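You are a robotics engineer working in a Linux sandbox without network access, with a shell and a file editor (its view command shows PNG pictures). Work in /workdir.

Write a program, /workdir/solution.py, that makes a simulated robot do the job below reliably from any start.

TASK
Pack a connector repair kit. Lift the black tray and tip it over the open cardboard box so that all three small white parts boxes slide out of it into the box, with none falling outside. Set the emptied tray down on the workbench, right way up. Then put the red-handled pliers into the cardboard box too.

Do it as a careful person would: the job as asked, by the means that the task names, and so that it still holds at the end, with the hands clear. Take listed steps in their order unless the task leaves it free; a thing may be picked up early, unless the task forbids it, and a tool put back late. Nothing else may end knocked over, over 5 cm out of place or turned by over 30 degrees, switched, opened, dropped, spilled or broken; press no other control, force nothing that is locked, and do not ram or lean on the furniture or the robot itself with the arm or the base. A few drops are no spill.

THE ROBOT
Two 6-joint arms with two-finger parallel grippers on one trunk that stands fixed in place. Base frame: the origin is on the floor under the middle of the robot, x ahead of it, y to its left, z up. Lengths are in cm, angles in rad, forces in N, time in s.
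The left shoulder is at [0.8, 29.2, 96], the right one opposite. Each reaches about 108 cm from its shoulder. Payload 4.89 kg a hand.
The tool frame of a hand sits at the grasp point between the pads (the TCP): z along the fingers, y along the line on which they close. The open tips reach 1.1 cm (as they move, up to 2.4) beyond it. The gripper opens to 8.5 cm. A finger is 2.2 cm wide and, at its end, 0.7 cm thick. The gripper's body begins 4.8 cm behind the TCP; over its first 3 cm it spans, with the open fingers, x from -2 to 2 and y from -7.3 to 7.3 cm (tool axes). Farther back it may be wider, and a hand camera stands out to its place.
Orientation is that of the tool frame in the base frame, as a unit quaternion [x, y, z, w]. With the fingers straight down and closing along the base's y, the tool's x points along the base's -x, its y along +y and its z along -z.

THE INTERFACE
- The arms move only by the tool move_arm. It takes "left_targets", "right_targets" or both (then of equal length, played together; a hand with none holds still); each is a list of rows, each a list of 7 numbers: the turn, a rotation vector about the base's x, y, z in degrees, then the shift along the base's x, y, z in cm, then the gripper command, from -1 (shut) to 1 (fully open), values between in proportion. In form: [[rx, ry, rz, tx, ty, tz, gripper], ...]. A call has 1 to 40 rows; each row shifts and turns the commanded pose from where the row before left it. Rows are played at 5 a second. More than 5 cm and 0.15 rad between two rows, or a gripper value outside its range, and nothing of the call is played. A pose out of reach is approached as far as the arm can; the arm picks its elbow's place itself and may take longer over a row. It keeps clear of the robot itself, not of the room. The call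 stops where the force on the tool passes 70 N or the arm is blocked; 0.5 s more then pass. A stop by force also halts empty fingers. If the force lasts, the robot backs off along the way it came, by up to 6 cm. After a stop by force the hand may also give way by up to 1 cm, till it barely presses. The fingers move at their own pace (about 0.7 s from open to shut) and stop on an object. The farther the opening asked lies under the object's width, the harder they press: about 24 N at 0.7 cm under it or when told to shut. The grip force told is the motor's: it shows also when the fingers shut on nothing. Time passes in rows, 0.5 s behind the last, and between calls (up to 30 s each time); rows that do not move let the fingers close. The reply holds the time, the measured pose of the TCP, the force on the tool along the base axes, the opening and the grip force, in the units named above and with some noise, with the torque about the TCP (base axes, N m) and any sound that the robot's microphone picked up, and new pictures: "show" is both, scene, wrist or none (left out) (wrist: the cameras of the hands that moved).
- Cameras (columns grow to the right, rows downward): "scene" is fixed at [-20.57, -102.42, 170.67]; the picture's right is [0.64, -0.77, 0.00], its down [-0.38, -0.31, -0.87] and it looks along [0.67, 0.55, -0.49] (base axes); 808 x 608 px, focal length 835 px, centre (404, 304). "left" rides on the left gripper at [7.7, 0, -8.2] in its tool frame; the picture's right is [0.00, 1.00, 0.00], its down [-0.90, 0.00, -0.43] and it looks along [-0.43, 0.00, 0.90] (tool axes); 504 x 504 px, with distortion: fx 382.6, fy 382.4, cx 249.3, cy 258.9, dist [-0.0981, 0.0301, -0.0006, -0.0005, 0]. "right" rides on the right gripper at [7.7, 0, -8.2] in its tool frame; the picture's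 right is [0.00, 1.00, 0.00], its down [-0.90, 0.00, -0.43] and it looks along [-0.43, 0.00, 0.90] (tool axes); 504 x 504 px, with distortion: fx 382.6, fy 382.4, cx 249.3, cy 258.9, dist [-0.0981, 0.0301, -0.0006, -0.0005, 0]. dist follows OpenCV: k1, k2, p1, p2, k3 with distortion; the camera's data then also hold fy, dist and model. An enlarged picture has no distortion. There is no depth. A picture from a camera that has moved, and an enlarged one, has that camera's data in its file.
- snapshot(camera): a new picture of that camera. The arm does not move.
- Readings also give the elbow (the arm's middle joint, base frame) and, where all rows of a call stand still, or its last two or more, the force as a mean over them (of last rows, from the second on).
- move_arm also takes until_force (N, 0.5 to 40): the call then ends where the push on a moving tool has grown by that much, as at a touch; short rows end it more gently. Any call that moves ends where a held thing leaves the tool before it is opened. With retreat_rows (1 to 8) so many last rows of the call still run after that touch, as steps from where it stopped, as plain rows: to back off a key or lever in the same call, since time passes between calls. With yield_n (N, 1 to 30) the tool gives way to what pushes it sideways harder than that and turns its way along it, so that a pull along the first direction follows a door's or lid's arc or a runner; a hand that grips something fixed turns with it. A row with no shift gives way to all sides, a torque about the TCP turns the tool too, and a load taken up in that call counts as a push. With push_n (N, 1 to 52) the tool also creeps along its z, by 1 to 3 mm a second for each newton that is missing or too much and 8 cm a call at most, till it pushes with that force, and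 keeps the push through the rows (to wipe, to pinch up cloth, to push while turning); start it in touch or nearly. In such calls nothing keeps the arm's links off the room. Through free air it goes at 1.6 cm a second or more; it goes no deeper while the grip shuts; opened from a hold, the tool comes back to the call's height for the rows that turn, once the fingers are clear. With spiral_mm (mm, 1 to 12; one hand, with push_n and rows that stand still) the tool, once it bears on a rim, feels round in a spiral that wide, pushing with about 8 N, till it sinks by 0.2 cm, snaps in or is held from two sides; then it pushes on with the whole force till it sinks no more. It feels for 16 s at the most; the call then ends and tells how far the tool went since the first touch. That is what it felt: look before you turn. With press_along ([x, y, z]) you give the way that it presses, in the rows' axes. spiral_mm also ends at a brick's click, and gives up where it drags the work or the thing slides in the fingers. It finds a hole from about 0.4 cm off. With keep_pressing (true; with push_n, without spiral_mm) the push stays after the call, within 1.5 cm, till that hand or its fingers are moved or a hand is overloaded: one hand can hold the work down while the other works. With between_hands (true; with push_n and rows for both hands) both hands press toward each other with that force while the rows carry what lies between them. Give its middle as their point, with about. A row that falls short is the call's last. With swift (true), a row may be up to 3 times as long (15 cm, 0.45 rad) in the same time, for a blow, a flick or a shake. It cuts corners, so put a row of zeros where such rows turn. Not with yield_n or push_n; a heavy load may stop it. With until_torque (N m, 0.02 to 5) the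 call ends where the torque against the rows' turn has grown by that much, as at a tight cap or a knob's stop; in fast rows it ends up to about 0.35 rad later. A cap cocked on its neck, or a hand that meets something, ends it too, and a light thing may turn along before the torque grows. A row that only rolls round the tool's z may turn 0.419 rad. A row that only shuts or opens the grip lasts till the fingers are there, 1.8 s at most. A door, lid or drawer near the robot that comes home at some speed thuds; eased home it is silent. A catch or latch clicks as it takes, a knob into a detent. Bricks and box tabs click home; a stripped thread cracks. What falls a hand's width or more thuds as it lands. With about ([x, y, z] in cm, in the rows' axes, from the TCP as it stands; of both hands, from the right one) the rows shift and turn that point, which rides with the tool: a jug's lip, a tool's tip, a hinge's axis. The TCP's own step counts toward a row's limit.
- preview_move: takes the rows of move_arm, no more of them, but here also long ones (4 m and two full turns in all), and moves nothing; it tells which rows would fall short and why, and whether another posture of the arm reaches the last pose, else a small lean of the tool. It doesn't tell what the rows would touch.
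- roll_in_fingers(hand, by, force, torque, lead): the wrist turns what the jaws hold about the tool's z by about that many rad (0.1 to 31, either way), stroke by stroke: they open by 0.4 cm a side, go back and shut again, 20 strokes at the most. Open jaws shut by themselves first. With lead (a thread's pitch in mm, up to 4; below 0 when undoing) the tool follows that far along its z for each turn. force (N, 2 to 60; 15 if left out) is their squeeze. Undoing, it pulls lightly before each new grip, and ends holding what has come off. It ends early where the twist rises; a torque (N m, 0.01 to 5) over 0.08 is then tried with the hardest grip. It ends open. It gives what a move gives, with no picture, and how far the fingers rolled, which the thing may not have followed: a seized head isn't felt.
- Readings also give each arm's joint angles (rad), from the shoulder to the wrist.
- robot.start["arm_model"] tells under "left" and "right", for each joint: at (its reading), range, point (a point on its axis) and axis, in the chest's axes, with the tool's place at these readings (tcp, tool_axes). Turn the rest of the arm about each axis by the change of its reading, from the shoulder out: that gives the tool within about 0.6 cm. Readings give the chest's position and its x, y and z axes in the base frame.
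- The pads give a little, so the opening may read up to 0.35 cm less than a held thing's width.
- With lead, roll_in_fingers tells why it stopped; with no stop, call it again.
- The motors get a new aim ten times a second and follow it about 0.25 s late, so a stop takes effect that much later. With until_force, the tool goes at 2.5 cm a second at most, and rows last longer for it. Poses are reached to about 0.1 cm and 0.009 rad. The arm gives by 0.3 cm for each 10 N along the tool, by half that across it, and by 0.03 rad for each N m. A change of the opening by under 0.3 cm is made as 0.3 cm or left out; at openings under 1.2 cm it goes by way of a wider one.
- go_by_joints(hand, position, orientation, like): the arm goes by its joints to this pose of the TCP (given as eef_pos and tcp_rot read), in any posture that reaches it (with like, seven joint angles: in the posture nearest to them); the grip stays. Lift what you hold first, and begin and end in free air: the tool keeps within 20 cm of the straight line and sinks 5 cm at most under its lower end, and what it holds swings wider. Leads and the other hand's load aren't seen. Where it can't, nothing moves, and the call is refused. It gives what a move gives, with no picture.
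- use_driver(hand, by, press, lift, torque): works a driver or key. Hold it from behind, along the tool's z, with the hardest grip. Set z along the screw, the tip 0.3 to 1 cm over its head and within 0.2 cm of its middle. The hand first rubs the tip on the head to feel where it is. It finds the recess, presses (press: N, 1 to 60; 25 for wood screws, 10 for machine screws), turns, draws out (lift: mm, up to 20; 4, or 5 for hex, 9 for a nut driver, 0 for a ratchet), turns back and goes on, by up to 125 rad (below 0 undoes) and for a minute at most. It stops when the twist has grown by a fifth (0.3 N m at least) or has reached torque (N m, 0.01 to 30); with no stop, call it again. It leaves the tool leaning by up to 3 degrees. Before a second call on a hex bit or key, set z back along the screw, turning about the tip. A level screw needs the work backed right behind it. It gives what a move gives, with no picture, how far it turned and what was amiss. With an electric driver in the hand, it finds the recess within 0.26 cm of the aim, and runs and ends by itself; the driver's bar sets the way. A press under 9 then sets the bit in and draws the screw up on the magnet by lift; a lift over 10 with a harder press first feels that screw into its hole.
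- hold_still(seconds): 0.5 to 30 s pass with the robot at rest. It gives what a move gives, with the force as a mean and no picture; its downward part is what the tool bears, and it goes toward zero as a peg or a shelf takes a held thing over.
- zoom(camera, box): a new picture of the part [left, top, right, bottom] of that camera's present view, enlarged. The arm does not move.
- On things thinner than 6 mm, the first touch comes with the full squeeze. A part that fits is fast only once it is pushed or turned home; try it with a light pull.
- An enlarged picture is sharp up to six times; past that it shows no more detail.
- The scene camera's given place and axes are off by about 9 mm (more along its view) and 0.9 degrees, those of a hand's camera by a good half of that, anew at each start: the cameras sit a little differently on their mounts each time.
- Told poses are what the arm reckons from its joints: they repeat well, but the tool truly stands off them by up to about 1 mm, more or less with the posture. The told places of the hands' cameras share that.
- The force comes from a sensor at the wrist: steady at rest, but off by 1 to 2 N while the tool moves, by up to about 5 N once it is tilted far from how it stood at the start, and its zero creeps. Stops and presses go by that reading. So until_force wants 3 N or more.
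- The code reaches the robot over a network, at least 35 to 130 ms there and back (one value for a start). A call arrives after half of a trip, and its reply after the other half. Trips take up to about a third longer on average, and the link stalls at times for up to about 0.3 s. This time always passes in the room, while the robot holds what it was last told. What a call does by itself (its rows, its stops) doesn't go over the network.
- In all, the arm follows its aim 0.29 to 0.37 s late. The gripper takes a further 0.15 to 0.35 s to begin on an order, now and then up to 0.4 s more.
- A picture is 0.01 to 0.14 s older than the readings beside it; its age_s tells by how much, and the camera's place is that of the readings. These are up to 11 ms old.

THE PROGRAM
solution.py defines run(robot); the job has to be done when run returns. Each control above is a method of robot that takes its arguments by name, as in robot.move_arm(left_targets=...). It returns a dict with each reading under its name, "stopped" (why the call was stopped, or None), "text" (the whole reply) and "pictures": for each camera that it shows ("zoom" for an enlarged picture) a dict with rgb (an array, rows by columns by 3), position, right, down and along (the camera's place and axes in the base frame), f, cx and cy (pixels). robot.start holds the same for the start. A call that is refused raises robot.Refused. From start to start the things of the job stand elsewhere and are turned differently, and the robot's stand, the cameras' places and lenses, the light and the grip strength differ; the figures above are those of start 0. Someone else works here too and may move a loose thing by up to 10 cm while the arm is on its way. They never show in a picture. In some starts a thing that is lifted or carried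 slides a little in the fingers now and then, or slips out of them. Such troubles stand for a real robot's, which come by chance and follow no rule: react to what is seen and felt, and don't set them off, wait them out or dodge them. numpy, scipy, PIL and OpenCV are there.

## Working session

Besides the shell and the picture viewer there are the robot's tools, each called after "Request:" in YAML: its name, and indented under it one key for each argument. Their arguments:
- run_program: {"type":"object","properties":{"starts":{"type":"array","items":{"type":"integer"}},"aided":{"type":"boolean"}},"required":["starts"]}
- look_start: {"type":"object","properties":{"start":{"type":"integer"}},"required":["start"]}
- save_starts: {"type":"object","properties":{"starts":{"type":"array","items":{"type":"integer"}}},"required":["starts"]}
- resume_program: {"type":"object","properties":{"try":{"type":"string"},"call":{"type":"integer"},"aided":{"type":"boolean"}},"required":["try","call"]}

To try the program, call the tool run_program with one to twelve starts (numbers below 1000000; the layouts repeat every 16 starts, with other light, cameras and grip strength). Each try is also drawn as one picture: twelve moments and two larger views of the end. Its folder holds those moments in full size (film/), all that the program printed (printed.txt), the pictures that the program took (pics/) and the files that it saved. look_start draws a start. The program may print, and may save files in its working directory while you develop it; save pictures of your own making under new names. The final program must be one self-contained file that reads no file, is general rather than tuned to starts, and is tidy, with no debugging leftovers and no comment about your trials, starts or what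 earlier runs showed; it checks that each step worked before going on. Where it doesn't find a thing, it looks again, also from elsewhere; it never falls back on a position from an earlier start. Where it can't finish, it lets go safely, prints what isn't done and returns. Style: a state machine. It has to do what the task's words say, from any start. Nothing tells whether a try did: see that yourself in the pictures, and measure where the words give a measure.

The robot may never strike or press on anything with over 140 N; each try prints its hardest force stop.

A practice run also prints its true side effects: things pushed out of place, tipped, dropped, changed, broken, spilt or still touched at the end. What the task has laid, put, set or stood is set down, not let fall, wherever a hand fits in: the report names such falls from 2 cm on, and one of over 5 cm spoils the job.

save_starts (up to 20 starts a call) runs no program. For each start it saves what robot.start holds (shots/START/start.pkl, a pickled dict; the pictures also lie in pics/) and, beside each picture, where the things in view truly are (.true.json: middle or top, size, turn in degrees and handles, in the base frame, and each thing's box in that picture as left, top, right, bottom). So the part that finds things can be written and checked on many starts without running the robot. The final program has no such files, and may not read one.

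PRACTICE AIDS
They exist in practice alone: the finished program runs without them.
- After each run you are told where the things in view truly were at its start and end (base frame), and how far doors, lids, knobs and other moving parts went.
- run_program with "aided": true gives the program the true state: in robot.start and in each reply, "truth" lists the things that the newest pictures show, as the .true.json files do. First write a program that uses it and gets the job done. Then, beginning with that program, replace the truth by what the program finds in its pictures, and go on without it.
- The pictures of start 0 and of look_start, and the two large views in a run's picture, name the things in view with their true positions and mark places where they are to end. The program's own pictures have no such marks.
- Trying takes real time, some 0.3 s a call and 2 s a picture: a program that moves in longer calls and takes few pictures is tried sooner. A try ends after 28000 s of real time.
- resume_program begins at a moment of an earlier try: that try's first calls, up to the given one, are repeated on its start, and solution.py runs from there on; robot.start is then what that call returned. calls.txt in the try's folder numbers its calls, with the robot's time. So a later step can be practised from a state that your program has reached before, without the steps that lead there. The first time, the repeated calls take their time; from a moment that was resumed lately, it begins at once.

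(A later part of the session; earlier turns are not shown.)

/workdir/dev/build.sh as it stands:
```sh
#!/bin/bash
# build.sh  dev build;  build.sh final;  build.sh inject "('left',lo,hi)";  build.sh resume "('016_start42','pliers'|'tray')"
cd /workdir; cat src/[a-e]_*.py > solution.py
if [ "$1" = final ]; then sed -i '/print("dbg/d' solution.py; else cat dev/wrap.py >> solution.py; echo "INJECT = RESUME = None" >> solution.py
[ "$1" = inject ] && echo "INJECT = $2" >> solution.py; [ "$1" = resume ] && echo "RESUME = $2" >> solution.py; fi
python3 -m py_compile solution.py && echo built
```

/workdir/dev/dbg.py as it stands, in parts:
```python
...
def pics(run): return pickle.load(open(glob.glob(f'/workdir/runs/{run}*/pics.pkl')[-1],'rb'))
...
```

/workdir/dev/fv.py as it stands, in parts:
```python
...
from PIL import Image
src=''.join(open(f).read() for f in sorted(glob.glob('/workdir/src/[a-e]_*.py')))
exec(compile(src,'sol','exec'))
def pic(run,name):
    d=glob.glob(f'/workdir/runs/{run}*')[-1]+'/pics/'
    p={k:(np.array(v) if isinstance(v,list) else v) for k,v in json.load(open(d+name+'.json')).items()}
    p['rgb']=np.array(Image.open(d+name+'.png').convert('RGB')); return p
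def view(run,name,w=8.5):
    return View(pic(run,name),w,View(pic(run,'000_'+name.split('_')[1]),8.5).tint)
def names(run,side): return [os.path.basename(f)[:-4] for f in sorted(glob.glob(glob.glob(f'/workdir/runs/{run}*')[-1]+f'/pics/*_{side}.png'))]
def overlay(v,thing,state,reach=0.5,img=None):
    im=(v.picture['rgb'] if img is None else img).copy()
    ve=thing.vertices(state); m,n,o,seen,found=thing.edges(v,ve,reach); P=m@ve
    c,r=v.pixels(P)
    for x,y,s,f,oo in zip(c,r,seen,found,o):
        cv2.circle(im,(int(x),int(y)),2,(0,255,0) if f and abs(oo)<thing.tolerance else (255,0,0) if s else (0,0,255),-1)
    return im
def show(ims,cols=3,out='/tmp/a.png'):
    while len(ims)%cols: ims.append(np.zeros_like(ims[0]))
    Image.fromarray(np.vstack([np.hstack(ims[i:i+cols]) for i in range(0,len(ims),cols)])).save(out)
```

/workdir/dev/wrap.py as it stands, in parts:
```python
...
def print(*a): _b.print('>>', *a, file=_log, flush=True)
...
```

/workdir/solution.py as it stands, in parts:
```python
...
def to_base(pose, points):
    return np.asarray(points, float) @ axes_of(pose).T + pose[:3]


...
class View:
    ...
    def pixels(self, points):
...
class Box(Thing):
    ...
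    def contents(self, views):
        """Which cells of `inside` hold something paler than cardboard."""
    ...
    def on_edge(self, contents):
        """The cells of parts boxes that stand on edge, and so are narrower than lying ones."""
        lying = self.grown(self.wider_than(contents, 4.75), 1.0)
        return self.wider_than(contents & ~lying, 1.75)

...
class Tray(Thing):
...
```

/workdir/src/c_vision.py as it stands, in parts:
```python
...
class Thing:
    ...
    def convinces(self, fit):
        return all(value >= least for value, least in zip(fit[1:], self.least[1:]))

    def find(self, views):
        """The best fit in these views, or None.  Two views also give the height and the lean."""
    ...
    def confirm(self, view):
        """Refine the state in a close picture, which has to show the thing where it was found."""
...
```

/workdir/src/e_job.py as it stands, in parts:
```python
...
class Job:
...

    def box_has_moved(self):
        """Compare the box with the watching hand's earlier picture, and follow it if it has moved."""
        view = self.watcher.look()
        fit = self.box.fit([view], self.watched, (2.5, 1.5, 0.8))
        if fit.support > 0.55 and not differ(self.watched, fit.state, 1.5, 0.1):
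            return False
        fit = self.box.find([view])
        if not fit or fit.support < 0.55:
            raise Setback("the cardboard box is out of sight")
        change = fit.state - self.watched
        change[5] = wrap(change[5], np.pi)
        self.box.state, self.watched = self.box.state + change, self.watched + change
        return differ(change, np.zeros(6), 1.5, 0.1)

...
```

Request:
resume_program:
  try: "023_start214"
  call: 39
  aided: true

```text
start 214: the program ran to its end; ended at 149 s after 45 calls; force stops 0; side effects: none; picture: runs/025_start214/film.png
truly, at the start (base frame, cm): black tray middle [72.0, 35.0, 76.5], turned -90.0 degrees; open cardboard box middle [73.7, -0.2, 83.0], turned -90.0 degrees; parts box middle [72.0, 41.5, 77.1], turned 0.0 degrees; parts box middle [72.0, 35.0, 77.1], turned 0.0 degrees; parts box middle [72.0, 28.5, 77.1], turned 0.0 degrees; workbench top [72.5, -22.0, 75.0], turned -90.0 degrees; pliers middle [72.6, -38.7, 75.8], turned -74.0 degrees
truly, at the end (base frame, cm): black tray middle [72.1, 34.9, 76.5], turned -90.0 degrees; open cardboard box middle [73.5, -0.1, 83.0], turned -90.0 degrees; parts box middle [76.2, 4.9, 79.3], turned -103.0 degrees; parts box middle [72.8, -2.6, 77.3], turned -175.0 degrees; parts box middle [73.5, -9.4, 77.3], turned -168.0 degrees; workbench top [72.5, -22.0, 75.0], turned -90.0 degrees; pliers middle [73.1, -3.8, 79.9], turned -45.0 degrees
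truly, parts that move: water spray bottle trigger turns from 0 (shut) to 20 (open) degrees: -0 at the start, -0 to -0 on the way, -0 at the end; ferrule polisher power switch turns from 0 (shut) to 48 (open) degrees: -0 at the start, -0 to -0 on the way, -0 at the end; ferrule polisher start button slides from 0 (shut) to 3 (open) mm: -0 at the start, -0 to -0 on the way, -0 at the end; ferrule polisher time dial turns from 0 (shut) to 160 (open) degrees: 0 at the start, 0 to 0 on the way, 0 at the end; temperature controller heat dial turns from 0 (shut) to 240 (open) degrees: 80 at the start, 80 to 80 on the way, 80 at the end; temperature controller heater switch turns from 0 (shut) to 48 (open) degrees: -0 at the start, -0 to -0 on the way, -0 at the end; temperature controller power switch turns from 0 (shut) to 48 (open) degrees: -0 at the start, -0 to -0 on the way, -0 at the end; ultrasonic bath power switch turns from 0 (shut) to 48 (open) degrees: -0 at the start, -0 to -0 on the way, -0 at the end
```

```bash
cd /workdir; grep ">>" runs/025_start214/log.txt; grep -n "inspect_box" runs/015_start29/log.txt | head -1 | cut -c1-80; grep -c . runs/015_start29/calls.txt; grep ">>" runs/015_start29/log.txt; grep -B6 "inspect_box" runs/015_start29/log.txt | head -7 | cut -c1-100;  grep -n -B3 "locate<inspect_box" runs/015_start29/log.txt | head -3 | cut -c1-60; grep -n snapshot runs/015_start29/calls.txt | tr '\n' ' '; dev/build.sh resume "('015_start29','pliers')"
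```

```text
>> dbg in box 2.8333333333333335 0
>> grip_pliers: a close look did not show the pliers in the same place
>> dbg touch 3.569999999999993
>> Done.
52:36 move<travel<aim<look_from<locate<inspect_box t=64.8 r [70.74, -6.11, 124.1
71
>> carry_tray: the left hand did not arrive (INJECT)
>> dbg in box 1.7757575757575759
>> dbg touch 0.09999999999999432
>> Not done: tipping all three parts boxes into the cardboard box
30 move<let_go<set_tray_down t=54.0 l [79.23, 34.56, 83.03] F[0.2, 0.3, -0.3] T[-0.05, 0.03, -0.01] 
31 move<travel<aim<look_from<locate<inspect_tray t=56.1 l [79.26, 34.6, 104.09] F[0.7, 0.1, -0.6] T[
32 move<travel<aim<look_from<locate<inspect_tray t=59.8 l [73.72, 39.22, 107.14] F[-0.1, -0.2, -0.1]
33 look<look_from<locate<inspect_tray 
34 move<travel<aim<look_from<locate<inspect_tray t=61.4 l [73.84, 29.75, 107.2] F[-0.1, 0.1, 0.1] T[
35 look<look_from<locate<inspect_tray 
36 move<travel<aim<look_from<locate<inspect_box t=64.8 r [70.74, -6.11, 124.13] F[1.1, -0.7, 0.9] T[
49-33 look<look_from<locate<inspect_tray 
50-34 move<travel<aim<look_from<locate<inspect_tray t=61.4 l
51-35 look<look_from<locate<inspect_tray 
3:3 5.1 s snapshot 5:5 6.6 s snapshot 7:7 8.3 s snapshot 9:9 11.9 s snapshot 11:11 13.2 s snapshot 13:13 15.6 s snapshot 15:15 17.3 s snapshot 17:17 22.7 s snapshot 18:18 22.9 s snapshot 34:34 59.9 s snapshot 36:36 61.5 s snapshot 38:38 64.8 s snapshot 40:40 66.5 s snapshot 42:42 70.2 s snapshot 44:44 73.2 s snapshot 46:46 76.0 s snapshot 48:48 77.7 s snapshot 50:50 82.9 s snapshot 51:51 83.1 s snapshot 60:60 100.2 s snapshot 67:67 116.2 s snapshot 69:69 117.9 s snapshot built
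```

Request:
resume_program:
  try: "015_start29"
  call: 36
  aided: true

```text
start 29: the program ran to its end; ended at 126 s after 37 calls; force stops 0; side effects: none; picture: runs/026_start29/film.png
truly, at the start (base frame, cm): black tray middle [72.0, 35.0, 76.5], turned -90.0 degrees; open cardboard box middle [73.7, -0.2, 83.0], turned -90.0 degrees; parts box middle [72.0, 41.5, 77.1], turned 0.0 degrees; parts box middle [72.0, 35.0, 77.1], turned 0.0 degrees; parts box middle [72.0, 28.5, 77.1], turned 0.0 degrees; workbench top [72.5, -22.0, 75.0], turned -90.0 degrees; pliers middle [80.9, -46.5, 75.8], turned 98.0 degrees
truly, at the end (base frame, cm): black tray middle [71.9, 34.5, 76.5], turned -90.0 degrees; open cardboard box middle [72.9, -0.2, 83.0], turned -90.0 degrees; parts box middle [63.9, 6.4, 79.3], turned 26.0 degrees; parts box middle [64.3, 0.0, 79.3], turned 26.0 degrees; parts box middle [63.9, -7.9, 79.3], turned 26.0 degrees; workbench top [72.5, -22.0, 75.0], turned -90.0 degrees; pliers middle [75.7, 0.1, 76.4], turned 105.0 degrees
truly, parts that move: water spray bottle trigger turns from 0 (shut) to 20 (open) degrees: -0 at the start, -0 to -0 on the way, -0 at the end; ferrule polisher power switch turns from 0 (shut) to 48 (open) degrees: -0 at the start, -0 to -0 on the way, -0 at the end; ferrule polisher start button slides from 0 (shut) to 3 (open) mm: -0 at the start, -0 to -0 on the way, -0 at the end; ferrule polisher time dial turns from 0 (shut) to 160 (open) degrees: 0 at the start, 0 to 0 on the way, 0 at the end; temperature controller heat dial turns from 0 (shut) to 240 (open) degrees: 80 at the start, 80 to 80 on the way, 80 at the end; temperature controller heater switch turns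 from 0 (shut) to 48 (open) degrees: -0 at the start, -0 to -0 on the way, -0 at the end; polisher platen turns from 0 (shut) to 360 (open) degrees: -0 at the start, -0 to -0 on the way, -0 at the end; ultrasonic bath power switch turns from 0 (shut) to 48 (open) degrees: -0 at the start, -0 to -0 on the way, -0 at the end
```

```bash
cd /workdir/dev; cat > reg.py <<'EOF'
import glob,pickle,numpy as np,sys
from multiprocessing import Pool
np.set_printoptions(precision=2,suppress=True,linewidth=200)
def load(d):
    g={}; exec(''.join(open(f).read() for f in sorted(glob.glob(d+'/[a-e]_*.py'))),g); return g
G=[load('src_v3'),load('../src')]
def one(f):
    P=pickle.load(open(f,'rb')); res=[]
    for g in G:
        tint={p['cam']:g['View'](p['pic'],8.5).tint for p in P[:2]}; box=g['Box'](); out=[]; pend=None; th=None
        for p in P[2:]:
            n=p['name']
            if 'locate' in n and 'leads' not in n:
                if pend is None: pend=p; continue
                V=[g['View'](q['pic'],q['w'],tint[q['cam']]) for q in (pend,p)]; pend=None
                th=box if ('survey' in n or 'inspect_box' in n) else g['Tray'](box) if 'inspect_tray' in n else g['Pliers'](box)
                fit=th.find(V); ok=bool(fit and th.convinces(fit))
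                if ok: th.state=fit.state
                out.append((p['n'],th.name,ok,fit))
            elif 'pick_up' in n and 'box_has_moved' not in n and th is not None and th.state is not None:
                v=g['View'](p['pic'],p['w'],tint[p['cam']])
                if hasattr(th,'confirm'):
                    try: th.confirm(v); ok=True
                    except g['Setback']: ok=False
                else:
                    fit=th.fit([v],th.state,(1.8,1.0,0.6,0.5))
                    ok=not(fit.support<0.65 or fit.weakest<0.3 or g['differ'](th.state,fit.state,2.0,0.12) or abs(fit.state[6]-th.state[6])>0.06)
                out.append((p['n'],'close '+th.name,ok,None))
        res.append(out)
    L=[]
    for a,b in zip(*res):
        if a[2]!=b[2] or (a[2] and a[3] and np.abs(a[3].state-b[3].state)[:3].max()>0.8):
            L.append(f"{f.split('/')[-2]} {a[:3]} -> {b[2]} "+' '.join(str(np.r_[x[3].state[:5],x[3][1:]]) for x in (a,b) if x[3]))
    return len(res[0]),L
with Pool(6) as p: R=p.map(one,sorted(glob.glob('/workdir/runs/01[3-9]_*/pics.pkl')+glob.glob('/workdir/runs/02[0-9]_*/pics.pkl')))
print(sum(r[0] for r in R),'cases'); print('\n'.join(l for r in R for l in r[1]))
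EOF
OMP_NUM_THREADS=1 timeout 570 python3 reg.py | cut -c1-210
```

```text
749 cases
015_start30 (17, 'close the tray', False) -> True 
015_start33 (17, 'close the tray', False) -> True 
015_start33 (24, 'close the tray', False) -> True 
015_start33 (31, 'close the tray', False) -> True 
015_start33 (38, 'close the tray', False) -> True 
021_start54 (110, 'close the tray', False) -> True 
021_start54 (181, 'close the tray', False) -> True 
021_start54 (295, 'close the tray', False) -> True 
021_start54 (428, 'close the tray', False) -> True 
```

```bash
cd /workdir; for r in 015_start30 015_start33; do echo $r; awk '/^[0-9]+ /{n=$1} n<=38 && /black tray/{print n,$0}' runs/$r/log.txt | head -4; done; awk '/^[0-9]+ /{n=$1} /black tray/ && n>95 && n<125 {print n,$0}' runs/021_start54/log.txt | head; dev/build.sh final
```

```text
015_start30
1       black tray ([72.0, 30.0, 76.5], -90.0, 0)
30       black tray ([72.1, 30.0, 76.5], -90.0, 0)
31       black tray ([72.1, 30.0, 79.4], -90.0, 1)
33       black tray ([70.0, 25.3, 76.5], -90.0, 0)
015_start33
1       black tray ([82.0, 30.0, 76.5], -90.0, 0)
96       black tray ([70.4, 33.6, 81.7], -90.0, 10)
98       black tray ([71.2, 33.5, 82.5], -90.0, 2)
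99       black tray ([71.2, 33.5, 79.6], -90.0, 2)
100       black tray ([71.2, 33.5, 78.5], -90.0, 10)
102       black tray ([70.4, 33.5, 78.5], -90.0, 10)
123       black tray ([70.5, 33.4, 78.6], -89.0, 10)
124       black tray ([70.5, 33.4, 81.6], -89.0, 10)
built
```

Request:
run_program:
  starts: [216,201,213]
  aided: false

```text
start 216: the program ran to its end; ended at 161 s after 94 calls; force stops 0; side effects: none; picture: runs/027_start216/film.png
truly, at the start (base frame, cm): black tray middle [77.0, 30.0, 76.5], turned -90.0 degrees; open cardboard box middle [78.7, -5.2, 83.0], turned -90.0 degrees; parts box middle [77.0, 36.5, 77.1], turned 0.0 degrees; parts box middle [77.0, 30.0, 77.1], turned 0.0 degrees; parts box middle [77.0, 23.5, 77.1], turned 0.0 degrees; workbench top [77.5, -27.0, 75.0], turned -90.0 degrees; pliers middle [80.6, -49.1, 75.8], turned 159.0 degrees
truly, at the end (base frame, cm): black tray middle [76.7, 31.2, 76.5], turned -90.0 degrees; open cardboard box middle [78.7, -5.2, 83.0], turned -90.0 degrees; parts box middle [78.0, 1.2, 77.3], turned -170.0 degrees; parts box middle [79.9, -5.2, 77.3], turned -167.0 degrees; parts box middle [80.0, -11.7, 77.3], turned -166.0 degrees; workbench top [77.5, -27.0, 75.0], turned -90.0 degrees; pliers middle [80.5, -5.1, 79.9], turned 89.0 degrees
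truly, parts that move: ferrule polisher power switch turns from 0 (shut) to 48 (open) degrees: -0 at the start, -0 to -0 on the way, -0 at the end; ferrule polisher start button slides from 0 (shut) to 3 (open) mm: -0 at the start, -0 to -0 on the way, -0 at the end; temperature controller heat dial turns from 0 (shut) to 240 (open) degrees: 80 at the start, 80 to 80 on the way, 80 at the end; temperature controller heater switch turns from 0 (shut) to 48 (open) degrees: -0 at the start, -0 to -0 on the way, -0 at the end; temperature controller power switch turns from 0 (shut) to 48 (open) degrees: -0 at the start, -0 to -0 on the way, -0 at the end; ferrule polisher time dial turns from 0 (shut) to 160 (open) degrees: 0 at the start, 0 to 0 on the way, 0 at the end; polisher platen turns from 0 (shut) to 360 (open) degrees: -0 at the start, -0 to -0 on the way, -0 at the end; water spray bottle trigger turns from 0 (shut) to 20 (open) degrees: -0 at the start, -0 to -0 on the way, -0 at the end
set_tray_down: the tray slipped out of the fingers
Done.

start 201: the program ran to its end; ended at 128 s after 74 calls; force stops 0; side effects: none; picture: runs/027_start201/film.png
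truly, at the start (base frame, cm): black tray middle [77.0, 30.0, 76.5], turned -90.0 degrees; open cardboard box middle [78.7, -5.2, 83.0], turned -90.0 degrees; parts box middle [77.0, 36.5, 77.1], turned 0.0 degrees; parts box middle [77.0, 30.0, 77.1], turned 0.0 degrees; parts box middle [77.0, 23.5, 77.1], turned 0.0 degrees; workbench top [77.5, -27.0, 75.0], turned -90.0 degrees; pliers middle [79.8, -45.6, 75.8], turned -111.0 degrees
truly, at the end (base frame, cm): black tray middle [77.1, 29.1, 76.5], turned -90.0 degrees; open cardboard box middle [78.8, -5.2, 83.0], turned -90.0 degrees; parts box middle [77.5, 0.3, 77.3], turned 178.0 degrees; parts box middle [75.6, -6.1, 77.3], turned 175.0 degrees; parts box middle [75.7, -13.0, 77.3], turned 175.0 degrees; workbench top [77.5, -27.0, 75.0], turned -90.0 degrees; pliers middle [76.3, -5.4, 79.9], turned -103.0 degrees
truly, parts that move: water spray bottle trigger turns from 0 (shut) to 20 (open) degrees: -0 at the start, -0 to -0 on the way, -0 at the end; ferrule polisher power switch turns from 0 (shut) to 48 (open) degrees: -0 at the start, -0 to -0 on the way, -0 at the end; ferrule polisher start button slides from 0 (shut) to 3 (open) mm: -0 at the start, -0 to -0 on the way, -0 at the end; ferrule polisher time dial turns from 0 (shut) to 160 (open) degrees: 0 at the start, 0 to 0 on the way, 0 at the end; temperature controller heat dial turns from 0 (shut) to 240 (open) degrees: 80 at the start, 80 to 80 on the way, 80 at the end; temperature controller heater switch turns from 0 (shut) to 48 (open) degrees: -0 at the start, -0 to -0 on the way, -0 at the end; temperature controller power switch turns from 0 (shut) to 48 (open) degrees: -0 at the start, -0 to -0 on the way, -0 at the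 end; polisher platen turns from 0 (shut) to 360 (open) degrees: -0 at the start, -0 to -0 on the way, -0 at the end
Done.

start 213: the program ran to its end; ended at 134 s after 74 calls; force stops 0; side effects: none; picture: runs/027_start213/film.png
truly, at the start (base frame, cm): black tray middle [77.0, 25.0, 76.5], turned -90.0 degrees; open cardboard box middle [78.7, -10.2, 83.0], turned -90.0 degrees; parts box middle [77.0, 31.5, 77.1], turned 0.0 degrees; parts box middle [77.0, 25.0, 77.1], turned 0.0 degrees; parts box middle [77.0, 18.5, 77.1], turned 0.0 degrees; workbench top [77.5, -32.0, 75.0], turned -90.0 degrees; pliers middle [85.8, -32.9, 75.8], turned 171.0 degrees
truly, at the end (base frame, cm): black tray middle [76.5, 24.6, 76.5], turned -90.0 degrees; open cardboard box middle [79.2, -10.4, 83.0], turned -90.0 degrees; parts box middle [77.5, -3.5, 77.3], turned 179.0 degrees; parts box middle [78.5, -10.9, 77.3], turned 170.0 degrees; parts box middle [76.5, -17.0, 77.3], turned 178.0 degrees; workbench top [77.5, -32.0, 75.0], turned -90.0 degrees; pliers middle [77.8, -9.7, 79.9], turned -90.0 degrees
truly, parts that move: water spray bottle trigger turns from 0 (shut) to 20 (open) degrees: -0 at the start, -0 to -0 on the way, -0 at the end; ferrule polisher power switch turns from 0 (shut) to 48 (open) degrees: -0 at the start, -0 to -0 on the way, -0 at the end; ferrule polisher start button slides from 0 (shut) to 3 (open) mm: -0 at the start, -0 to -0 on the way, -0 at the end; temperature controller heat dial turns from 0 (shut) to 240 (open) degrees: 80 at the start, 80 to 80 on the way, 80 at the end; temperature controller heater switch turns from 0 (shut) to 48 (open) degrees: -0 at the start, -0 to -0 on the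 way, -0 at the end; temperature controller power switch turns from 0 (shut) to 48 (open) degrees: -0 at the start, -0 to -0 on the way, -0 at the end; ferrule polisher time dial turns from 0 (shut) to 160 (open) degrees: 0 at the start, 0 to 0 on the way, 0 at the end; polisher platen turns from 0 (shut) to 360 (open) degrees: -0 at the start, -0 to -0 on the way, -0 at the end
Done.
```

Request:
run_program:
  starts: [224,225,226,227,228,229,230,231,232,233,234,235]
  aided: false

```text
start 224: the program ran to its end; ended at 135 s after 74 calls; force stops 0; side effects: none; picture: runs/028_start224/film.png
truly, at the start (base frame, cm): black tray middle [77.0, 30.0, 76.5], turned -90.0 degrees; open cardboard box middle [78.7, -5.2, 83.0], turned -90.0 degrees; parts box middle [77.0, 36.5, 77.1], turned 0.0 degrees; parts box middle [77.0, 30.0, 77.1], turned 0.0 degrees; parts box middle [77.0, 23.5, 77.1], turned 0.0 degrees; workbench top [77.5, -27.0, 75.0], turned -90.0 degrees; pliers middle [82.4, -56.9, 75.8], turned -135.0 degrees
truly, at the end (base frame, cm): black tray middle [77.4, 30.0, 76.5], turned -90.0 degrees; open cardboard box middle [77.3, -5.1, 83.0], turned -89.0 degrees; parts box middle [74.5, 0.8, 77.3], turned -178.0 degrees; parts box middle [75.7, -5.6, 77.3], turned 179.0 degrees; parts box middle [75.9, -12.5, 77.3], turned 174.0 degrees; workbench top [77.5, -27.0, 75.0], turned -90.0 degrees; pliers middle [74.4, -5.5, 79.9], turned -88.0 degrees
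truly, parts that move: water spray bottle trigger turns from 0 (shut) to 20 (open) degrees: -0 at the start, -0 to -0 on the way, -0 at the end; ferrule polisher power switch turns from 0 (shut) to 48 (open) degrees: -0 at the start, -0 to -0 on the way, -0 at the end; ferrule polisher start button slides from 0 (shut) to 3 (open) mm: -0 at the start, -0 to -0 on the way, -0 at the end; ferrule polisher time dial turns from 0 (shut) to 160 (open) degrees: 0 at the start, 0 to 0 on the way, 0 at the end; temperature controller heat dial turns from 0 (shut) to 240 (open) degrees: 80 at the start, 80 to 80 on the way, 80 at the end; temperature controller heater switch turns from 0 (shut) to 48 (open) degrees: -0 at the start, -0 to -0 on the way, -0 at the end; temperature controller power switch turns from 0 (shut) to 48 (open) degrees: -0 at the start, -0 to -0 on the way, -0 at the end; polisher platen turns from 0 (shut) to 360 (open) degrees: -0 at the start, -0 to -0 on the way, -0 at the end
Done.

start 225: the program ran to its end; ended at 132 s after 75 calls; force stops 0; side effects: none; picture: runs/028_start225/film.png
truly, at the start (base frame, cm): black tray middle [82.0, 30.0, 76.5], turned -90.0 degrees; open cardboard box middle [83.7, -5.2, 83.0], turned -90.0 degrees; parts box middle [82.0, 36.5, 77.1], turned 0.0 degrees; parts box middle [82.0, 30.0, 77.1], turned 0.0 degrees; parts box middle [82.0, 23.5, 77.1], turned 0.0 degrees; workbench top [82.5, -27.0, 75.0], turned -90.0 degrees; pliers middle [81.9, -31.7, 75.8], turned 74.0 degrees
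truly, at the end (base frame, cm): black tray middle [81.4, 30.0, 76.5], turned -89.0 degrees; open cardboard box middle [83.8, -5.3, 83.0], turned -90.0 degrees; parts box middle [80.5, 0.3, 77.3], turned 179.0 degrees; parts box middle [82.2, -6.4, 77.3], turned -174.0 degrees; parts box middle [82.2, -12.4, 77.3], turned -177.0 degrees; workbench top [82.5, -27.0, 75.0], turned -90.0 degrees; pliers middle [82.9, -5.9, 79.9], turned 102.0 degrees
truly, parts that move: ferrule polisher power switch turns from 0 (shut) to 48 (open) degrees: -0 at the start, -0 to -0 on the way, -0 at the end; ferrule polisher start button slides from 0 (shut) to 3 (open) mm: -0 at the start, -0 to -0 on the way, -0 at the end; temperature controller heat dial turns from 0 (shut) to 240 (open) degrees: 80 at the start, 80 to 80 on the way, 80 at the end; temperature controller heater switch turns from 0 (shut) to 48 (open) degrees: -0 at the start, -0 to -0 on the way, -0 at the end; temperature controller power switch turns from 0 (shut) to 48 (open) degrees: -0 at the start, -0 to -0 on the way, -0 at the end; ferrule polisher time dial turns from 0 (shut) to 160 (open) degrees: 0 at the start, 0 to 0 on the way, 0 at the end; polisher platen turns from 0 (shut) to 360 (open) degrees: -0 at the start, -0 to -0 on the way, -0 at the end; water spray bottle trigger turns from 0 (shut) to 20 (open) degrees: -0 at the start, -0 to -0 on the way, -0 at the end
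Done.

start 226: the program ran to its end; ended at 185 s after 108 calls; force stops 0; side effects: none; picture: runs/028_start226/film.png
truly, at the start (base frame, cm): black tray middle [77.0, 25.0, 76.5], turned -90.0 degrees; open cardboard box middle [78.7, -10.2, 83.0], turned -90.0 degrees; parts box middle [77.0, 31.5, 77.1], turned 0.0 degrees; parts box middle [77.0, 25.0, 77.1], turned 0.0 degrees; parts box middle [77.0, 18.5, 77.1], turned 0.0 degrees; workbench top [77.5, -32.0, 75.0], turned -90.0 degrees; pliers middle [81.4, -54.5, 75.8], turned 65.0 degrees
truly, at the end (base frame, cm): black tray middle [76.9, 24.8, 76.5], turned -91.0 degrees; open cardboard box middle [78.4, -10.1, 83.0], turned -90.0 degrees; parts box middle [77.4, -4.0, 77.3], turned -179.0 degrees; parts box middle [76.8, -10.7, 77.3], turned 171.0 degrees; parts box middle [77.3, -17.3, 77.3], turned 171.0 degrees; workbench top [77.5, -32.0, 75.0], turned -90.0 degrees; pliers middle [76.9, -10.3, 79.9], turned -89.0 degrees
truly, parts that move: water spray bottle trigger turns from 0 (shut) to 20 (open) degrees: -0 at the start, -0 to -0 on the way, -0 at the end; ferrule polisher power switch turns from 0 (shut) to 48 (open) degrees: -0 at the start, -0 to -0 on the way, -0 at the end; ferrule polisher start button slides from 0 (shut) to 3 (open) mm: -0 at the start, -0 to -0 on the way, -0 at the end; ferrule polisher time dial turns from 0 (shut) to 160 (open) degrees: 0 at the start, 0 to 0 on the way, 0 at the end; temperature controller heat dial turns from 0 (shut) to 240 (open) degrees: 80 at the start, 80 to 80 on the way, 80 at the end; temperature controller heater switch turns from 0 (shut) to 48 (open) degrees: -0 at the start, -0 to -0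 on the way, -0 at the end; temperature controller power switch turns from 0 (shut) to 48 (open) degrees: -0 at the start, -0 to -0 on the way, -0 at the end; polisher platen turns from 0 (shut) to 360 (open) degrees: -0 at the start, -0 to -0 on the way, -0 at the end
lay_pliers: the pliers slipped out of the fingers
lay_pliers: the pliers slipped out of the fingers
Done.

start 227: the program ran to its end; ended at 155 s after 85 calls; force stops 0; side effects: none; picture: runs/028_start227/film.png
truly, at the start (base frame, cm): black tray middle [77.0, 30.0, 76.5], turned -90.0 degrees; open cardboard box middle [78.7, -5.2, 83.0], turned -90.0 degrees; parts box middle [77.0, 36.5, 77.1], turned 0.0 degrees; parts box middle [77.0, 30.0, 77.1], turned 0.0 degrees; parts box middle [77.0, 23.5, 77.1], turned 0.0 degrees; workbench top [77.5, -27.0, 75.0], turned -90.0 degrees; pliers middle [68.0, -52.0, 75.8], turned 114.0 degrees
truly, at the end (base frame, cm): black tray middle [76.8, 30.2, 76.5], turned -90.0 degrees; open cardboard box middle [77.7, -5.5, 83.0], turned -88.0 degrees; parts box middle [75.6, -0.7, 77.3], turned 170.0 degrees; parts box middle [76.5, -7.9, 77.3], turned -176.0 degrees; parts box middle [75.4, -14.7, 77.3], turned -168.0 degrees; workbench top [77.5, -27.0, 75.0], turned -90.0 degrees; pliers middle [76.5, -5.1, 79.8], turned 100.0 degrees
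truly, parts that move: ferrule polisher power switch turns from 0 (shut) to 48 (open) degrees: -0 at the start, -0 to -0 on the way, -0 at the end; ferrule polisher start button slides from 0 (shut) to 3 (open) mm: -0 at the start, -0 to -0 on the way, -0 at the end; temperature controller heat dial turns from 0 (shut) to 240 (open) degrees: 80 at the start, 80 to 80 on the way, 80 at the end; temperature controller heater switch turns from 0 (shut) to 48 (open) degrees: -0 at the start, -0 to -0 on the way, -0 at the end; temperature controller power switch turns from 0 (shut) to 48 (open) degrees: -0 at the start, -0 to -0 on the way, -0 at the end; ferrule polisher time dial turns from 0 (shut) to 160 (open) degrees: 0 at the start, 0 to 0 on the way, 0 at the end; polisher platen turns from 0 (shut) to 360 (open) degrees: -0 at the start, -0 to -0 on the way, -0 at the end; water spray bottle trigger turns from 0 (shut) to 20 (open) degrees: -0 at the start, -0 to -0 on the way, -0 at the end
grip_pliers: a close look did not show the pliers in the same place
Done.

start 228: the program ran to its end; ended at 137 s after 82 calls; force stops 0; side effects: none; picture: runs/028_start228/film.png
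truly, at the start (base frame, cm): black tray middle [72.0, 30.0, 76.5], turned -90.0 degrees; open cardboard box middle [73.7, -5.2, 83.0], turned -90.0 degrees; parts box middle [72.0, 36.5, 77.1], turned 0.0 degrees; parts box middle [72.0, 30.0, 77.1], turned 0.0 degrees; parts box middle [72.0, 23.5, 77.1], turned 0.0 degrees; workbench top [72.5, -27.0, 75.0], turned -90.0 degrees; pliers middle [77.2, -33.8, 75.8], turned -60.0 degrees
truly, at the end (base frame, cm): black tray middle [72.2, 29.3, 76.5], turned -90.0 degrees; open cardboard box middle [73.8, -5.1, 83.0], turned -90.0 degrees; parts box middle [72.2, 1.4, 77.3], turned 178.0 degrees; parts box middle [72.5, -4.2, 77.3], turned 178.0 degrees; parts box middle [72.8, -10.4, 77.3], turned 173.0 degrees; workbench top [72.5, -27.0, 75.0], turned -90.0 degrees; pliers middle [71.9, -5.1, 79.9], turned -90.0 degrees
truly, parts that move: water spray bottle trigger turns from 0 (shut) to 20 (open) degrees: -0 at the start, -0 to -0 on the way, -0 at the end; ferrule polisher power switch turns from 0 (shut) to 48 (open) degrees: -0 at the start, -0 to -0 on the way, -0 at the end; ferrule polisher start button slides from 0 (shut) to 3 (open) mm: -0 at the start, -0 to -0 on the way, -0 at the end; ferrule polisher time dial turns from 0 (shut) to 160 (open) degrees: 0 at the start, 0 to 0 on the way, 0 at the end; temperature controller heat dial turns from 0 (shut) to 240 (open) degrees: 80 at the start, 80 to 80 on the way, 80 at the end; temperature controller heater switch turns from 0 (shut) to 48 (open) degrees: -0 at the start, -0 to -0 on the way, -0 at the end; temperature controller power switch turns from 0 (shut) to 48 (open) degrees: -0 at the start, -0 to -0 on the way, -0 at the end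; ultrasonic bath power switch turns from 0 (shut) to 48 (open) degrees: -0 at the start, -0 to -0 on the way, -0 at the end
grip_pliers: a close look did not show the pliers in the same place
Done.

start 229: the program ran to its end; ended at 201 s after 117 calls; force stops 0; side effects: none; picture: runs/028_start229/film.png
truly, at the start (base frame, cm): black tray middle [77.0, 25.0, 76.5], turned -90.0 degrees; open cardboard box middle [78.7, -10.2, 83.0], turned -90.0 degrees; parts box middle [77.0, 31.5, 77.1], turned 0.0 degrees; parts box middle [77.0, 25.0, 77.1], turned 0.0 degrees; parts box middle [77.0, 18.5, 77.1], turned 0.0 degrees; workbench top [77.5, -32.0, 75.0], turned -90.0 degrees; pliers middle [85.8, -32.9, 75.8], turned 171.0 degrees
truly, at the end (base frame, cm): black tray middle [76.8, 25.3, 76.5], turned -90.0 degrees; open cardboard box middle [78.4, -10.1, 83.0], turned -90.0 degrees; parts box middle [79.4, -3.7, 77.3], turned 167.0 degrees; parts box middle [78.4, -10.9, 77.3], turned 180.0 degrees; parts box middle [76.4, -16.5, 77.3], turned 176.0 degrees; workbench top [77.5, -32.0, 75.0], turned -90.0 degrees; pliers middle [77.7, -9.5, 79.9], turned -104.0 degrees
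truly, parts that move: water spray bottle trigger turns from 0 (shut) to 20 (open) degrees: -0 at the start, -0 to -0 on the way, -0 at the end; ferrule polisher power switch turns from 0 (shut) to 48 (open) degrees: -0 at the start, -0 to -0 on the way, -0 at the end; ferrule polisher start button slides from 0 (shut) to 3 (open) mm: -0 at the start, -0 to -0 on the way, -0 at the end; ferrule polisher time dial turns from 0 (shut) to 160 (open) degrees: 0 at the start, 0 to 0 on the way, 0 at the end; temperature controller heat dial turns from 0 (shut) to 240 (open) degrees: 80 at the start, 80 to 80 on the way, 80 at the end; temperature controller heater switch turns from 0 (shut) to 48 (open) degrees: -0 at the start, -0 to -0 on the way, -0 at the end; temperature controller power switch turns from 0 (shut) to 48 (open) degrees: -0 at the start, -0 to -0 on the way, -0 at the end; polisher platen turns from 0 (shut) to 360 (open) degrees: -0 at the start, -0 to -0 on the way, -0 at the end
carry_tray: the tray slipped out of the fingers
set_tray_down: the tray slipped out of the fingers
grip_tray: a close look did not show the tray in the same place
Done.

start 230: the program ran to its end; ended at 130 s after 74 calls; force stops 0; side effects: none; picture: runs/028_start230/film.png
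truly, at the start (base frame, cm): black tray middle [72.0, 35.0, 76.5], turned -90.0 degrees; open cardboard box middle [73.7, -0.2, 83.0], turned -90.0 degrees; parts box middle [72.0, 41.5, 77.1], turned 0.0 degrees; parts box middle [72.0, 35.0, 77.1], turned 0.0 degrees; parts box middle [72.0, 28.5, 77.1], turned 0.0 degrees; workbench top [72.5, -22.0, 75.0], turned -90.0 degrees; pliers middle [72.6, -38.7, 75.8], turned -74.0 degrees
truly, at the end (base frame, cm): black tray middle [71.7, 34.4, 76.5], turned -90.0 degrees; open cardboard box middle [73.6, -0.2, 83.0], turned -90.0 degrees; parts box middle [71.9, 6.2, 77.3], turned -179.0 degrees; parts box middle [72.0, -0.5, 77.3], turned 176.0 degrees; parts box middle [71.3, -7.6, 77.3], turned 175.0 degrees; workbench top [72.5, -22.0, 75.0], turned -90.0 degrees; pliers middle [71.4, -0.5, 79.9], turned -90.0 degrees
truly, parts that move: water spray bottle trigger turns from 0 (shut) to 20 (open) degrees: -0 at the start, -0 to -0 on the way, -0 at the end; ferrule polisher power switch turns from 0 (shut) to 48 (open) degrees: -0 at the start, -0 to -0 on the way, -0 at the end; ferrule polisher start button slides from 0 (shut) to 3 (open) mm: -0 at the start, -0 to -0 on the way, -0 at the end; ferrule polisher time dial turns from 0 (shut) to 160 (open) degrees: 0 at the start, 0 to 0 on the way, 0 at the end; temperature controller heat dial turns from 0 (shut) to 240 (open) degrees: 80 at the start, 80 to 80 on the way, 80 at the end; temperature controller heater switch turns from 0 (shut) to 48 (open) degrees: -0 at the start, -0 to -0 on the way, -0 at the end; temperature controller power switch turns from 0 (shut) to 48 (open) degrees: -0 at the start, -0 to -0 on the way, -0 at the end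; polisher platen turns from 0 (shut) to 360 (open) degrees: -0 at the start, -0 to -0 on the way, -0 at the end
Done.

start 231: the program ran to its end; ended at 159 s after 92 calls; force stops 0; side effects: none; picture: runs/028_start231/film.png
truly, at the start (base frame, cm): black tray middle [72.0, 30.0, 76.5], turned -90.0 degrees; open cardboard box middle [73.7, -5.2, 83.0], turned -90.0 degrees; parts box middle [72.0, 36.5, 77.1], turned 0.0 degrees; parts box middle [72.0, 30.0, 77.1], turned 0.0 degrees; parts box middle [72.0, 23.5, 77.1], turned 0.0 degrees; workbench top [72.5, -27.0, 75.0], turned -90.0 degrees; pliers middle [77.4, -34.2, 75.8], turned -177.0 degrees
truly, at the end (base frame, cm): black tray middle [71.6, 30.3, 76.5], turned -90.0 degrees; open cardboard box middle [73.7, -5.2, 83.0], turned -90.0 degrees; parts box middle [73.5, 3.8, 77.3], turned -174.0 degrees; parts box middle [70.7, -4.5, 77.3], turned -180.0 degrees; parts box middle [72.4, -11.2, 77.3], turned 178.0 degrees; workbench top [72.5, -27.0, 75.0], turned -90.0 degrees; pliers middle [72.5, -4.2, 79.9], turned -90.0 degrees
truly, parts that move: water spray bottle trigger turns from 0 (shut) to 20 (open) degrees: -0 at the start, -0 to -0 on the way, -0 at the end; ferrule polisher power switch turns from 0 (shut) to 48 (open) degrees: -0 at the start, -0 to -0 on the way, -0 at the end; ferrule polisher start button slides from 0 (shut) to 3 (open) mm: -0 at the start, -0 to -0 on the way, -0 at the end; temperature controller heat dial turns from 0 (shut) to 240 (open) degrees: 80 at the start, 80 to 80 on the way, 80 at the end; temperature controller heater switch turns from 0 (shut) to 48 (open) degrees: -0 at the start, -0 to -0 on the way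, -0 at the end; temperature controller power switch turns from 0 (shut) to 48 (open) degrees: -0 at the start, -0 to -0 on the way, -0 at the end; ferrule polisher time dial turns from 0 (shut) to 160 (open) degrees: 0 at the start, 0 to 0 on the way, 0 at the end; polisher platen turns from 0 (shut) to 360 (open) degrees: -0 at the start, -0 to -0 on the way, -0 at the end
lay_pliers: the pliers slipped out of the fingers
Done.

start 232: the program ran to its end; ended at 168 s after 96 calls; force stops 0; side effects: none; picture: runs/028_start232/film.png
truly, at the start (base frame, cm): black tray middle [77.0, 30.0, 76.5], turned -90.0 degrees; open cardboard box middle [78.7, -5.2, 83.0], turned -90.0 degrees; parts box middle [77.0, 36.5, 77.1], turned 0.0 degrees; parts box middle [77.0, 30.0, 77.1], turned 0.0 degrees; parts box middle [77.0, 23.5, 77.1], turned 0.0 degrees; workbench top [77.5, -27.0, 75.0], turned -90.0 degrees; pliers middle [80.6, -49.1, 75.8], turned 159.0 degrees
truly, at the end (base frame, cm): black tray middle [76.8, 28.9, 76.5], turned -90.0 degrees; open cardboard box middle [78.4, -6.0, 83.0], turned -89.0 degrees; parts box middle [75.3, -2.0, 77.3], turned -175.0 degrees; parts box middle [79.5, -9.5, 79.3], turned 150.0 degrees; parts box middle [79.3, -16.1, 79.3], turned 178.0 degrees; workbench top [77.5, -27.0, 75.0], turned -90.0 degrees; pliers middle [74.5, -3.8, 81.7], turned -72.0 degrees
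truly, parts that move: ferrule polisher power switch turns from 0 (shut) to 48 (open) degrees: -0 at the start, -0 to -0 on the way, -0 at the end; ferrule polisher start button slides from 0 (shut) to 3 (open) mm: -0 at the start, -0 to -0 on the way, -0 at the end; ferrule polisher time dial turns from 0 (shut) to 160 (open) degrees: 0 at the start, 0 to 0 on the way, 0 at the end; temperature controller heat dial turns from 0 (shut) to 240 (open) degrees: 80 at the start, 80 to 80 on the way, 80 at the end; temperature controller heater switch turns from 0 (shut) to 48 (open) degrees: -0 at the start, -0 to -0 on the way, -0 at the end; temperature controller power switch turns from 0 (shut) to 48 (open) degrees: -0 at the start, -0 to -0 on the way, -0 at the end; polisher platen turns from 0 (shut) to 360 (open) degrees: -0 at the start, -0 to -0 on the way, -0 at the end; water spray bottle trigger turns from 0 (shut) to 20 (open) degrees: -0 at the start, -0 to -0 on the way, -0 at the end
grip_pliers: a close look did not show the pliers in the same place
lay_pliers: the pliers would not lie flat there
lay_pliers: the pliers would not lie flat there
Done.

start 233: the program ran to its end; ended at 133 s after 74 calls; force stops 0; side effects: none; picture: runs/028_start233/film.png
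truly, at the start (base frame, cm): black tray middle [77.0, 30.0, 76.5], turned -90.0 degrees; open cardboard box middle [78.7, -5.2, 83.0], turned -90.0 degrees; parts box middle [77.0, 36.5, 77.1], turned 0.0 degrees; parts box middle [77.0, 30.0, 77.1], turned 0.0 degrees; parts box middle [77.0, 23.5, 77.1], turned 0.0 degrees; workbench top [77.5, -27.0, 75.0], turned -90.0 degrees; pliers middle [79.7, -45.6, 75.8], turned -111.0 degrees
truly, at the end (base frame, cm): black tray middle [76.4, 30.4, 76.5], turned -90.0 degrees; open cardboard box middle [78.9, -5.2, 83.0], turned -90.0 degrees; parts box middle [77.5, 2.2, 77.3], turned -178.0 degrees; parts box middle [76.1, -4.3, 77.3], turned 179.0 degrees; parts box middle [77.4, -11.0, 77.3], turned -179.0 degrees; workbench top [77.5, -27.0, 75.0], turned -90.0 degrees; pliers middle [77.7, -5.1, 79.9], turned -90.0 degrees
truly, parts that move: ferrule polisher power switch turns from 0 (shut) to 48 (open) degrees: -0 at the start, -0 to -0 on the way, -0 at the end; ferrule polisher start button slides from 0 (shut) to 3 (open) mm: -0 at the start, -0 to -0 on the way, -0 at the end; temperature controller heat dial turns from 0 (shut) to 240 (open) degrees: 80 at the start, 80 to 80 on the way, 80 at the end; temperature controller heater switch turns from 0 (shut) to 48 (open) degrees: -0 at the start, -0 to -0 on the way, -0 at the end; temperature controller power switch turns from 0 (shut) to 48 (open) degrees: -0 at the start, -0 to -0 on the way, -0 at the end; ferrule polisher time dial turns from 0 (shut) to 160 (open) degrees: 0 at the start, 0 to 0 on the way, 0 at the end; polisher platen turns from 0 (shut) to 360 (open) degrees: -0 at the start, -0 to -0 on the way, -0 at the end; water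 spray bottle trigger turns from 0 (shut) to 20 (open) degrees: -0 at the start, -0 to -0 on the way, -0 at the end
Done.

start 234: the program ran to its end; ended at 218 s after 133 calls; force stops 0; side effects: none; picture: runs/028_start234/film.png
truly, at the start (base frame, cm): black tray middle [72.0, 30.0, 76.5], turned -90.0 degrees; open cardboard box middle [73.7, -5.2, 83.0], turned -90.0 degrees; parts box middle [72.0, 36.5, 77.1], turned 0.0 degrees; parts box middle [72.0, 30.0, 77.1], turned 0.0 degrees; parts box middle [72.0, 23.5, 77.1], turned 0.0 degrees; workbench top [72.5, -27.0, 75.0], turned -90.0 degrees; pliers middle [72.7, -30.9, 75.8], turned -4.0 degrees
truly, at the end (base frame, cm): black tray middle [71.5, 29.9, 76.5], turned -90.0 degrees; open cardboard box middle [73.6, -5.1, 83.0], turned -90.0 degrees; parts box middle [71.9, 2.0, 77.3], turned 176.0 degrees; parts box middle [71.2, -4.1, 77.3], turned 178.0 degrees; parts box middle [71.6, -10.1, 77.3], turned 173.0 degrees; workbench top [72.5, -27.0, 75.0], turned -90.0 degrees; pliers middle [72.3, -4.4, 79.9], turned -90.0 degrees
truly, parts that move: water spray bottle trigger turns from 0 (shut) to 20 (open) degrees: -0 at the start, -0 to -0 on the way, -0 at the end; ferrule polisher power switch turns from 0 (shut) to 48 (open) degrees: -0 at the start, -0 to -0 on the way, -0 at the end; ferrule polisher start button slides from 0 (shut) to 3 (open) mm: -0 at the start, -0 to -0 on the way, -0 at the end; ferrule polisher time dial turns from 0 (shut) to 160 (open) degrees: 0 at the start, 0 to 0 on the way, 0 at the end; temperature controller heat dial turns from 0 (shut) to 240 (open) degrees: 80 at the start, 80 to 80 on the way, 80 at the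 end; temperature controller heater switch turns from 0 (shut) to 48 (open) degrees: -0 at the start, -0 to -0 on the way, -0 at the end; temperature controller power switch turns from 0 (shut) to 48 (open) degrees: -0 at the start, -0 to -0 on the way, -0 at the end; polisher platen turns from 0 (shut) to 360 (open) degrees: -0 at the start, -0 to -0 on the way, -0 at the end
grip_pliers: a close look did not show the pliers in the same place
grip_pliers: the pliers slipped out of the fingers
grip_pliers: the pliers slipped out of the fingers
lay_pliers: the pliers slipped out of the fingers
Done.

start 235: the program ran to its end; ended at 136 s after 75 calls; force stops 0; side effects: none; picture: runs/028_start235/film.png
truly, at the start (base frame, cm): black tray middle [82.0, 25.0, 76.5], turned -90.0 degrees; open cardboard box middle [83.7, -10.2, 83.0], turned -90.0 degrees; parts box middle [82.0, 31.5, 77.1], turned 0.0 degrees; parts box middle [82.0, 25.0, 77.1], turned 0.0 degrees; parts box middle [82.0, 18.5, 77.1], turned 0.0 degrees; workbench top [82.5, -32.0, 75.0], turned -90.0 degrees; pliers middle [75.5, -33.4, 75.8], turned -28.0 degrees
truly, at the end (base frame, cm): black tray middle [81.9, 25.6, 76.5], turned -90.0 degrees; open cardboard box middle [83.6, -10.3, 83.0], turned -90.0 degrees; parts box middle [82.1, -3.1, 77.3], turned 178.0 degrees; parts box middle [81.0, -9.7, 77.3], turned 179.0 degrees; parts box middle [82.4, -19.3, 77.3], turned 173.0 degrees; workbench top [82.5, -32.0, 75.0], turned -90.0 degrees; pliers middle [81.1, -12.2, 79.8], turned -89.0 degrees
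truly, parts that move: ferrule polisher power switch turns from 0 (shut) to 48 (open) degrees: -0 at the start, -0 to -0 on the way, -0 at the end; ferrule polisher start button slides from 0 (shut) to 3 (open) mm: -0 at the start, -0 to -0 on the way, -0 at the end; temperature controller heat dial turns from 0 (shut) to 240 (open) degrees: 80 at the start, 80 to 80 on the way, 80 at the end; temperature controller heater switch turns from 0 (shut) to 48 (open) degrees: -0 at the start, -0 to -0 on the way, -0 at the end; temperature controller power switch turns from 0 (shut) to 48 (open) degrees: -0 at the start, -0 to -0 on the way, -0 at the end; ferrule polisher time dial turns from 0 (shut) to 160 (open) degrees: 0 at the start, 0 to 0 on the way, 0 at the end; water spray bottle trigger turns from 0 (shut) to 20 (open) degrees: -0 at the start, -0 to -0 on the way, -0 at the end; ultrasonic bath power switch turns from 0 (shut) to 48 (open) degrees: -0 at the start, -0 to -0 on the way, -0 at the end
Done.
```

```bash
cd /workdir/dev; cp ../solution.py solution_v4.py; rm -rf src_v4; cp -r ../src src_v4; python3 - <<'EOF'
from fv import *
np.set_printoptions(precision=2,suppress=True,linewidth=200)
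run='028_start229'; N=names(run,'left'); R=names(run,'right'); print(N)
box=Box(); box.state=box.find([view(run,n) for n in R[2:4]]).state
ims=[]
t=Tray(box); vs=[view(run,n) for n in N[8:10]]; f=t.find(vs); t.state=f.state; print(f,t.depth_error)
v=view(run,N[10]); v.eye=v.eye+t.depth_error*v.picture['along']; g=t.fit([v],t.state,(1.8,1,.6,.5)); print(g)
ims=[overlay(vs[0],t,t.state),overlay(v,t,g.state)]
vs=[view(run,n) for n in N[11:13]]; print(t.find(vs))
run='028_start232'; R=names(run,'right'); print(R)
V=[view(run,n) for n in R[6:8]]; b=Box(); b.state=b.find(V).state; c=b.contents(V); e=b.on_edge(c); print(c.sum()/16,e.sum()/16)
im=V[0].picture['rgb'].copy()
for m,col in((c,(0,255,0)),(e,(255,0,0))):
    for x,y in zip(*V[0].pixels(to_base(b.state,b.inside[::3,::3][m[::3,::3]]))): im[int(y),int(x)]=col
ims+=[cv2.resize(im[0:300,100:400],(504,504)),pic(run,R[-1])['rgb']]
show([cv2.resize(i,(400,400),interpolation=cv2.INTER_AREA) for i in ims],4)
EOF
```

```text
['000_left', '013_left', '015_left', '018_left', '021_left', '038_left', '041_left', '044_left', '068_left', '070_left', '073_left', '077_left', '079_left', '082_left', '100_left', '102_left', '109_left', '119_left', '130_left']
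Fit(state=array([76.81, 25.52, 75.  ,  0.  ,  0.  ,  1.59,  0.  ]), support=np.float64(1.0), weakest=np.float64(1.0), seen=np.float64(1.0)) -0.1515671191982335
Fit(state=array([76.81, 25.52, 75.  ,  0.  ,  0.  ,  1.59,  0.  ]), support=0.0, weakest=0.0, seen=np.float64(0.2866666666666667))
Fit(state=array([72.56, 22.11, 75.  ,  0.  ,  0.  ,  1.59,  0.  ]), support=np.float64(1.0), weakest=np.float64(1.0), seen=np.float64(1.0))
['000_right', '003_right', '006_right', '008_right', '011_right', '022_right', '034_right', '051_right', '054_right', '059_right', '062_right', '064_right', '066_right', '070_right', '073_right', '075_right', '116_right', '118_right']
24.3125 23.1875
```

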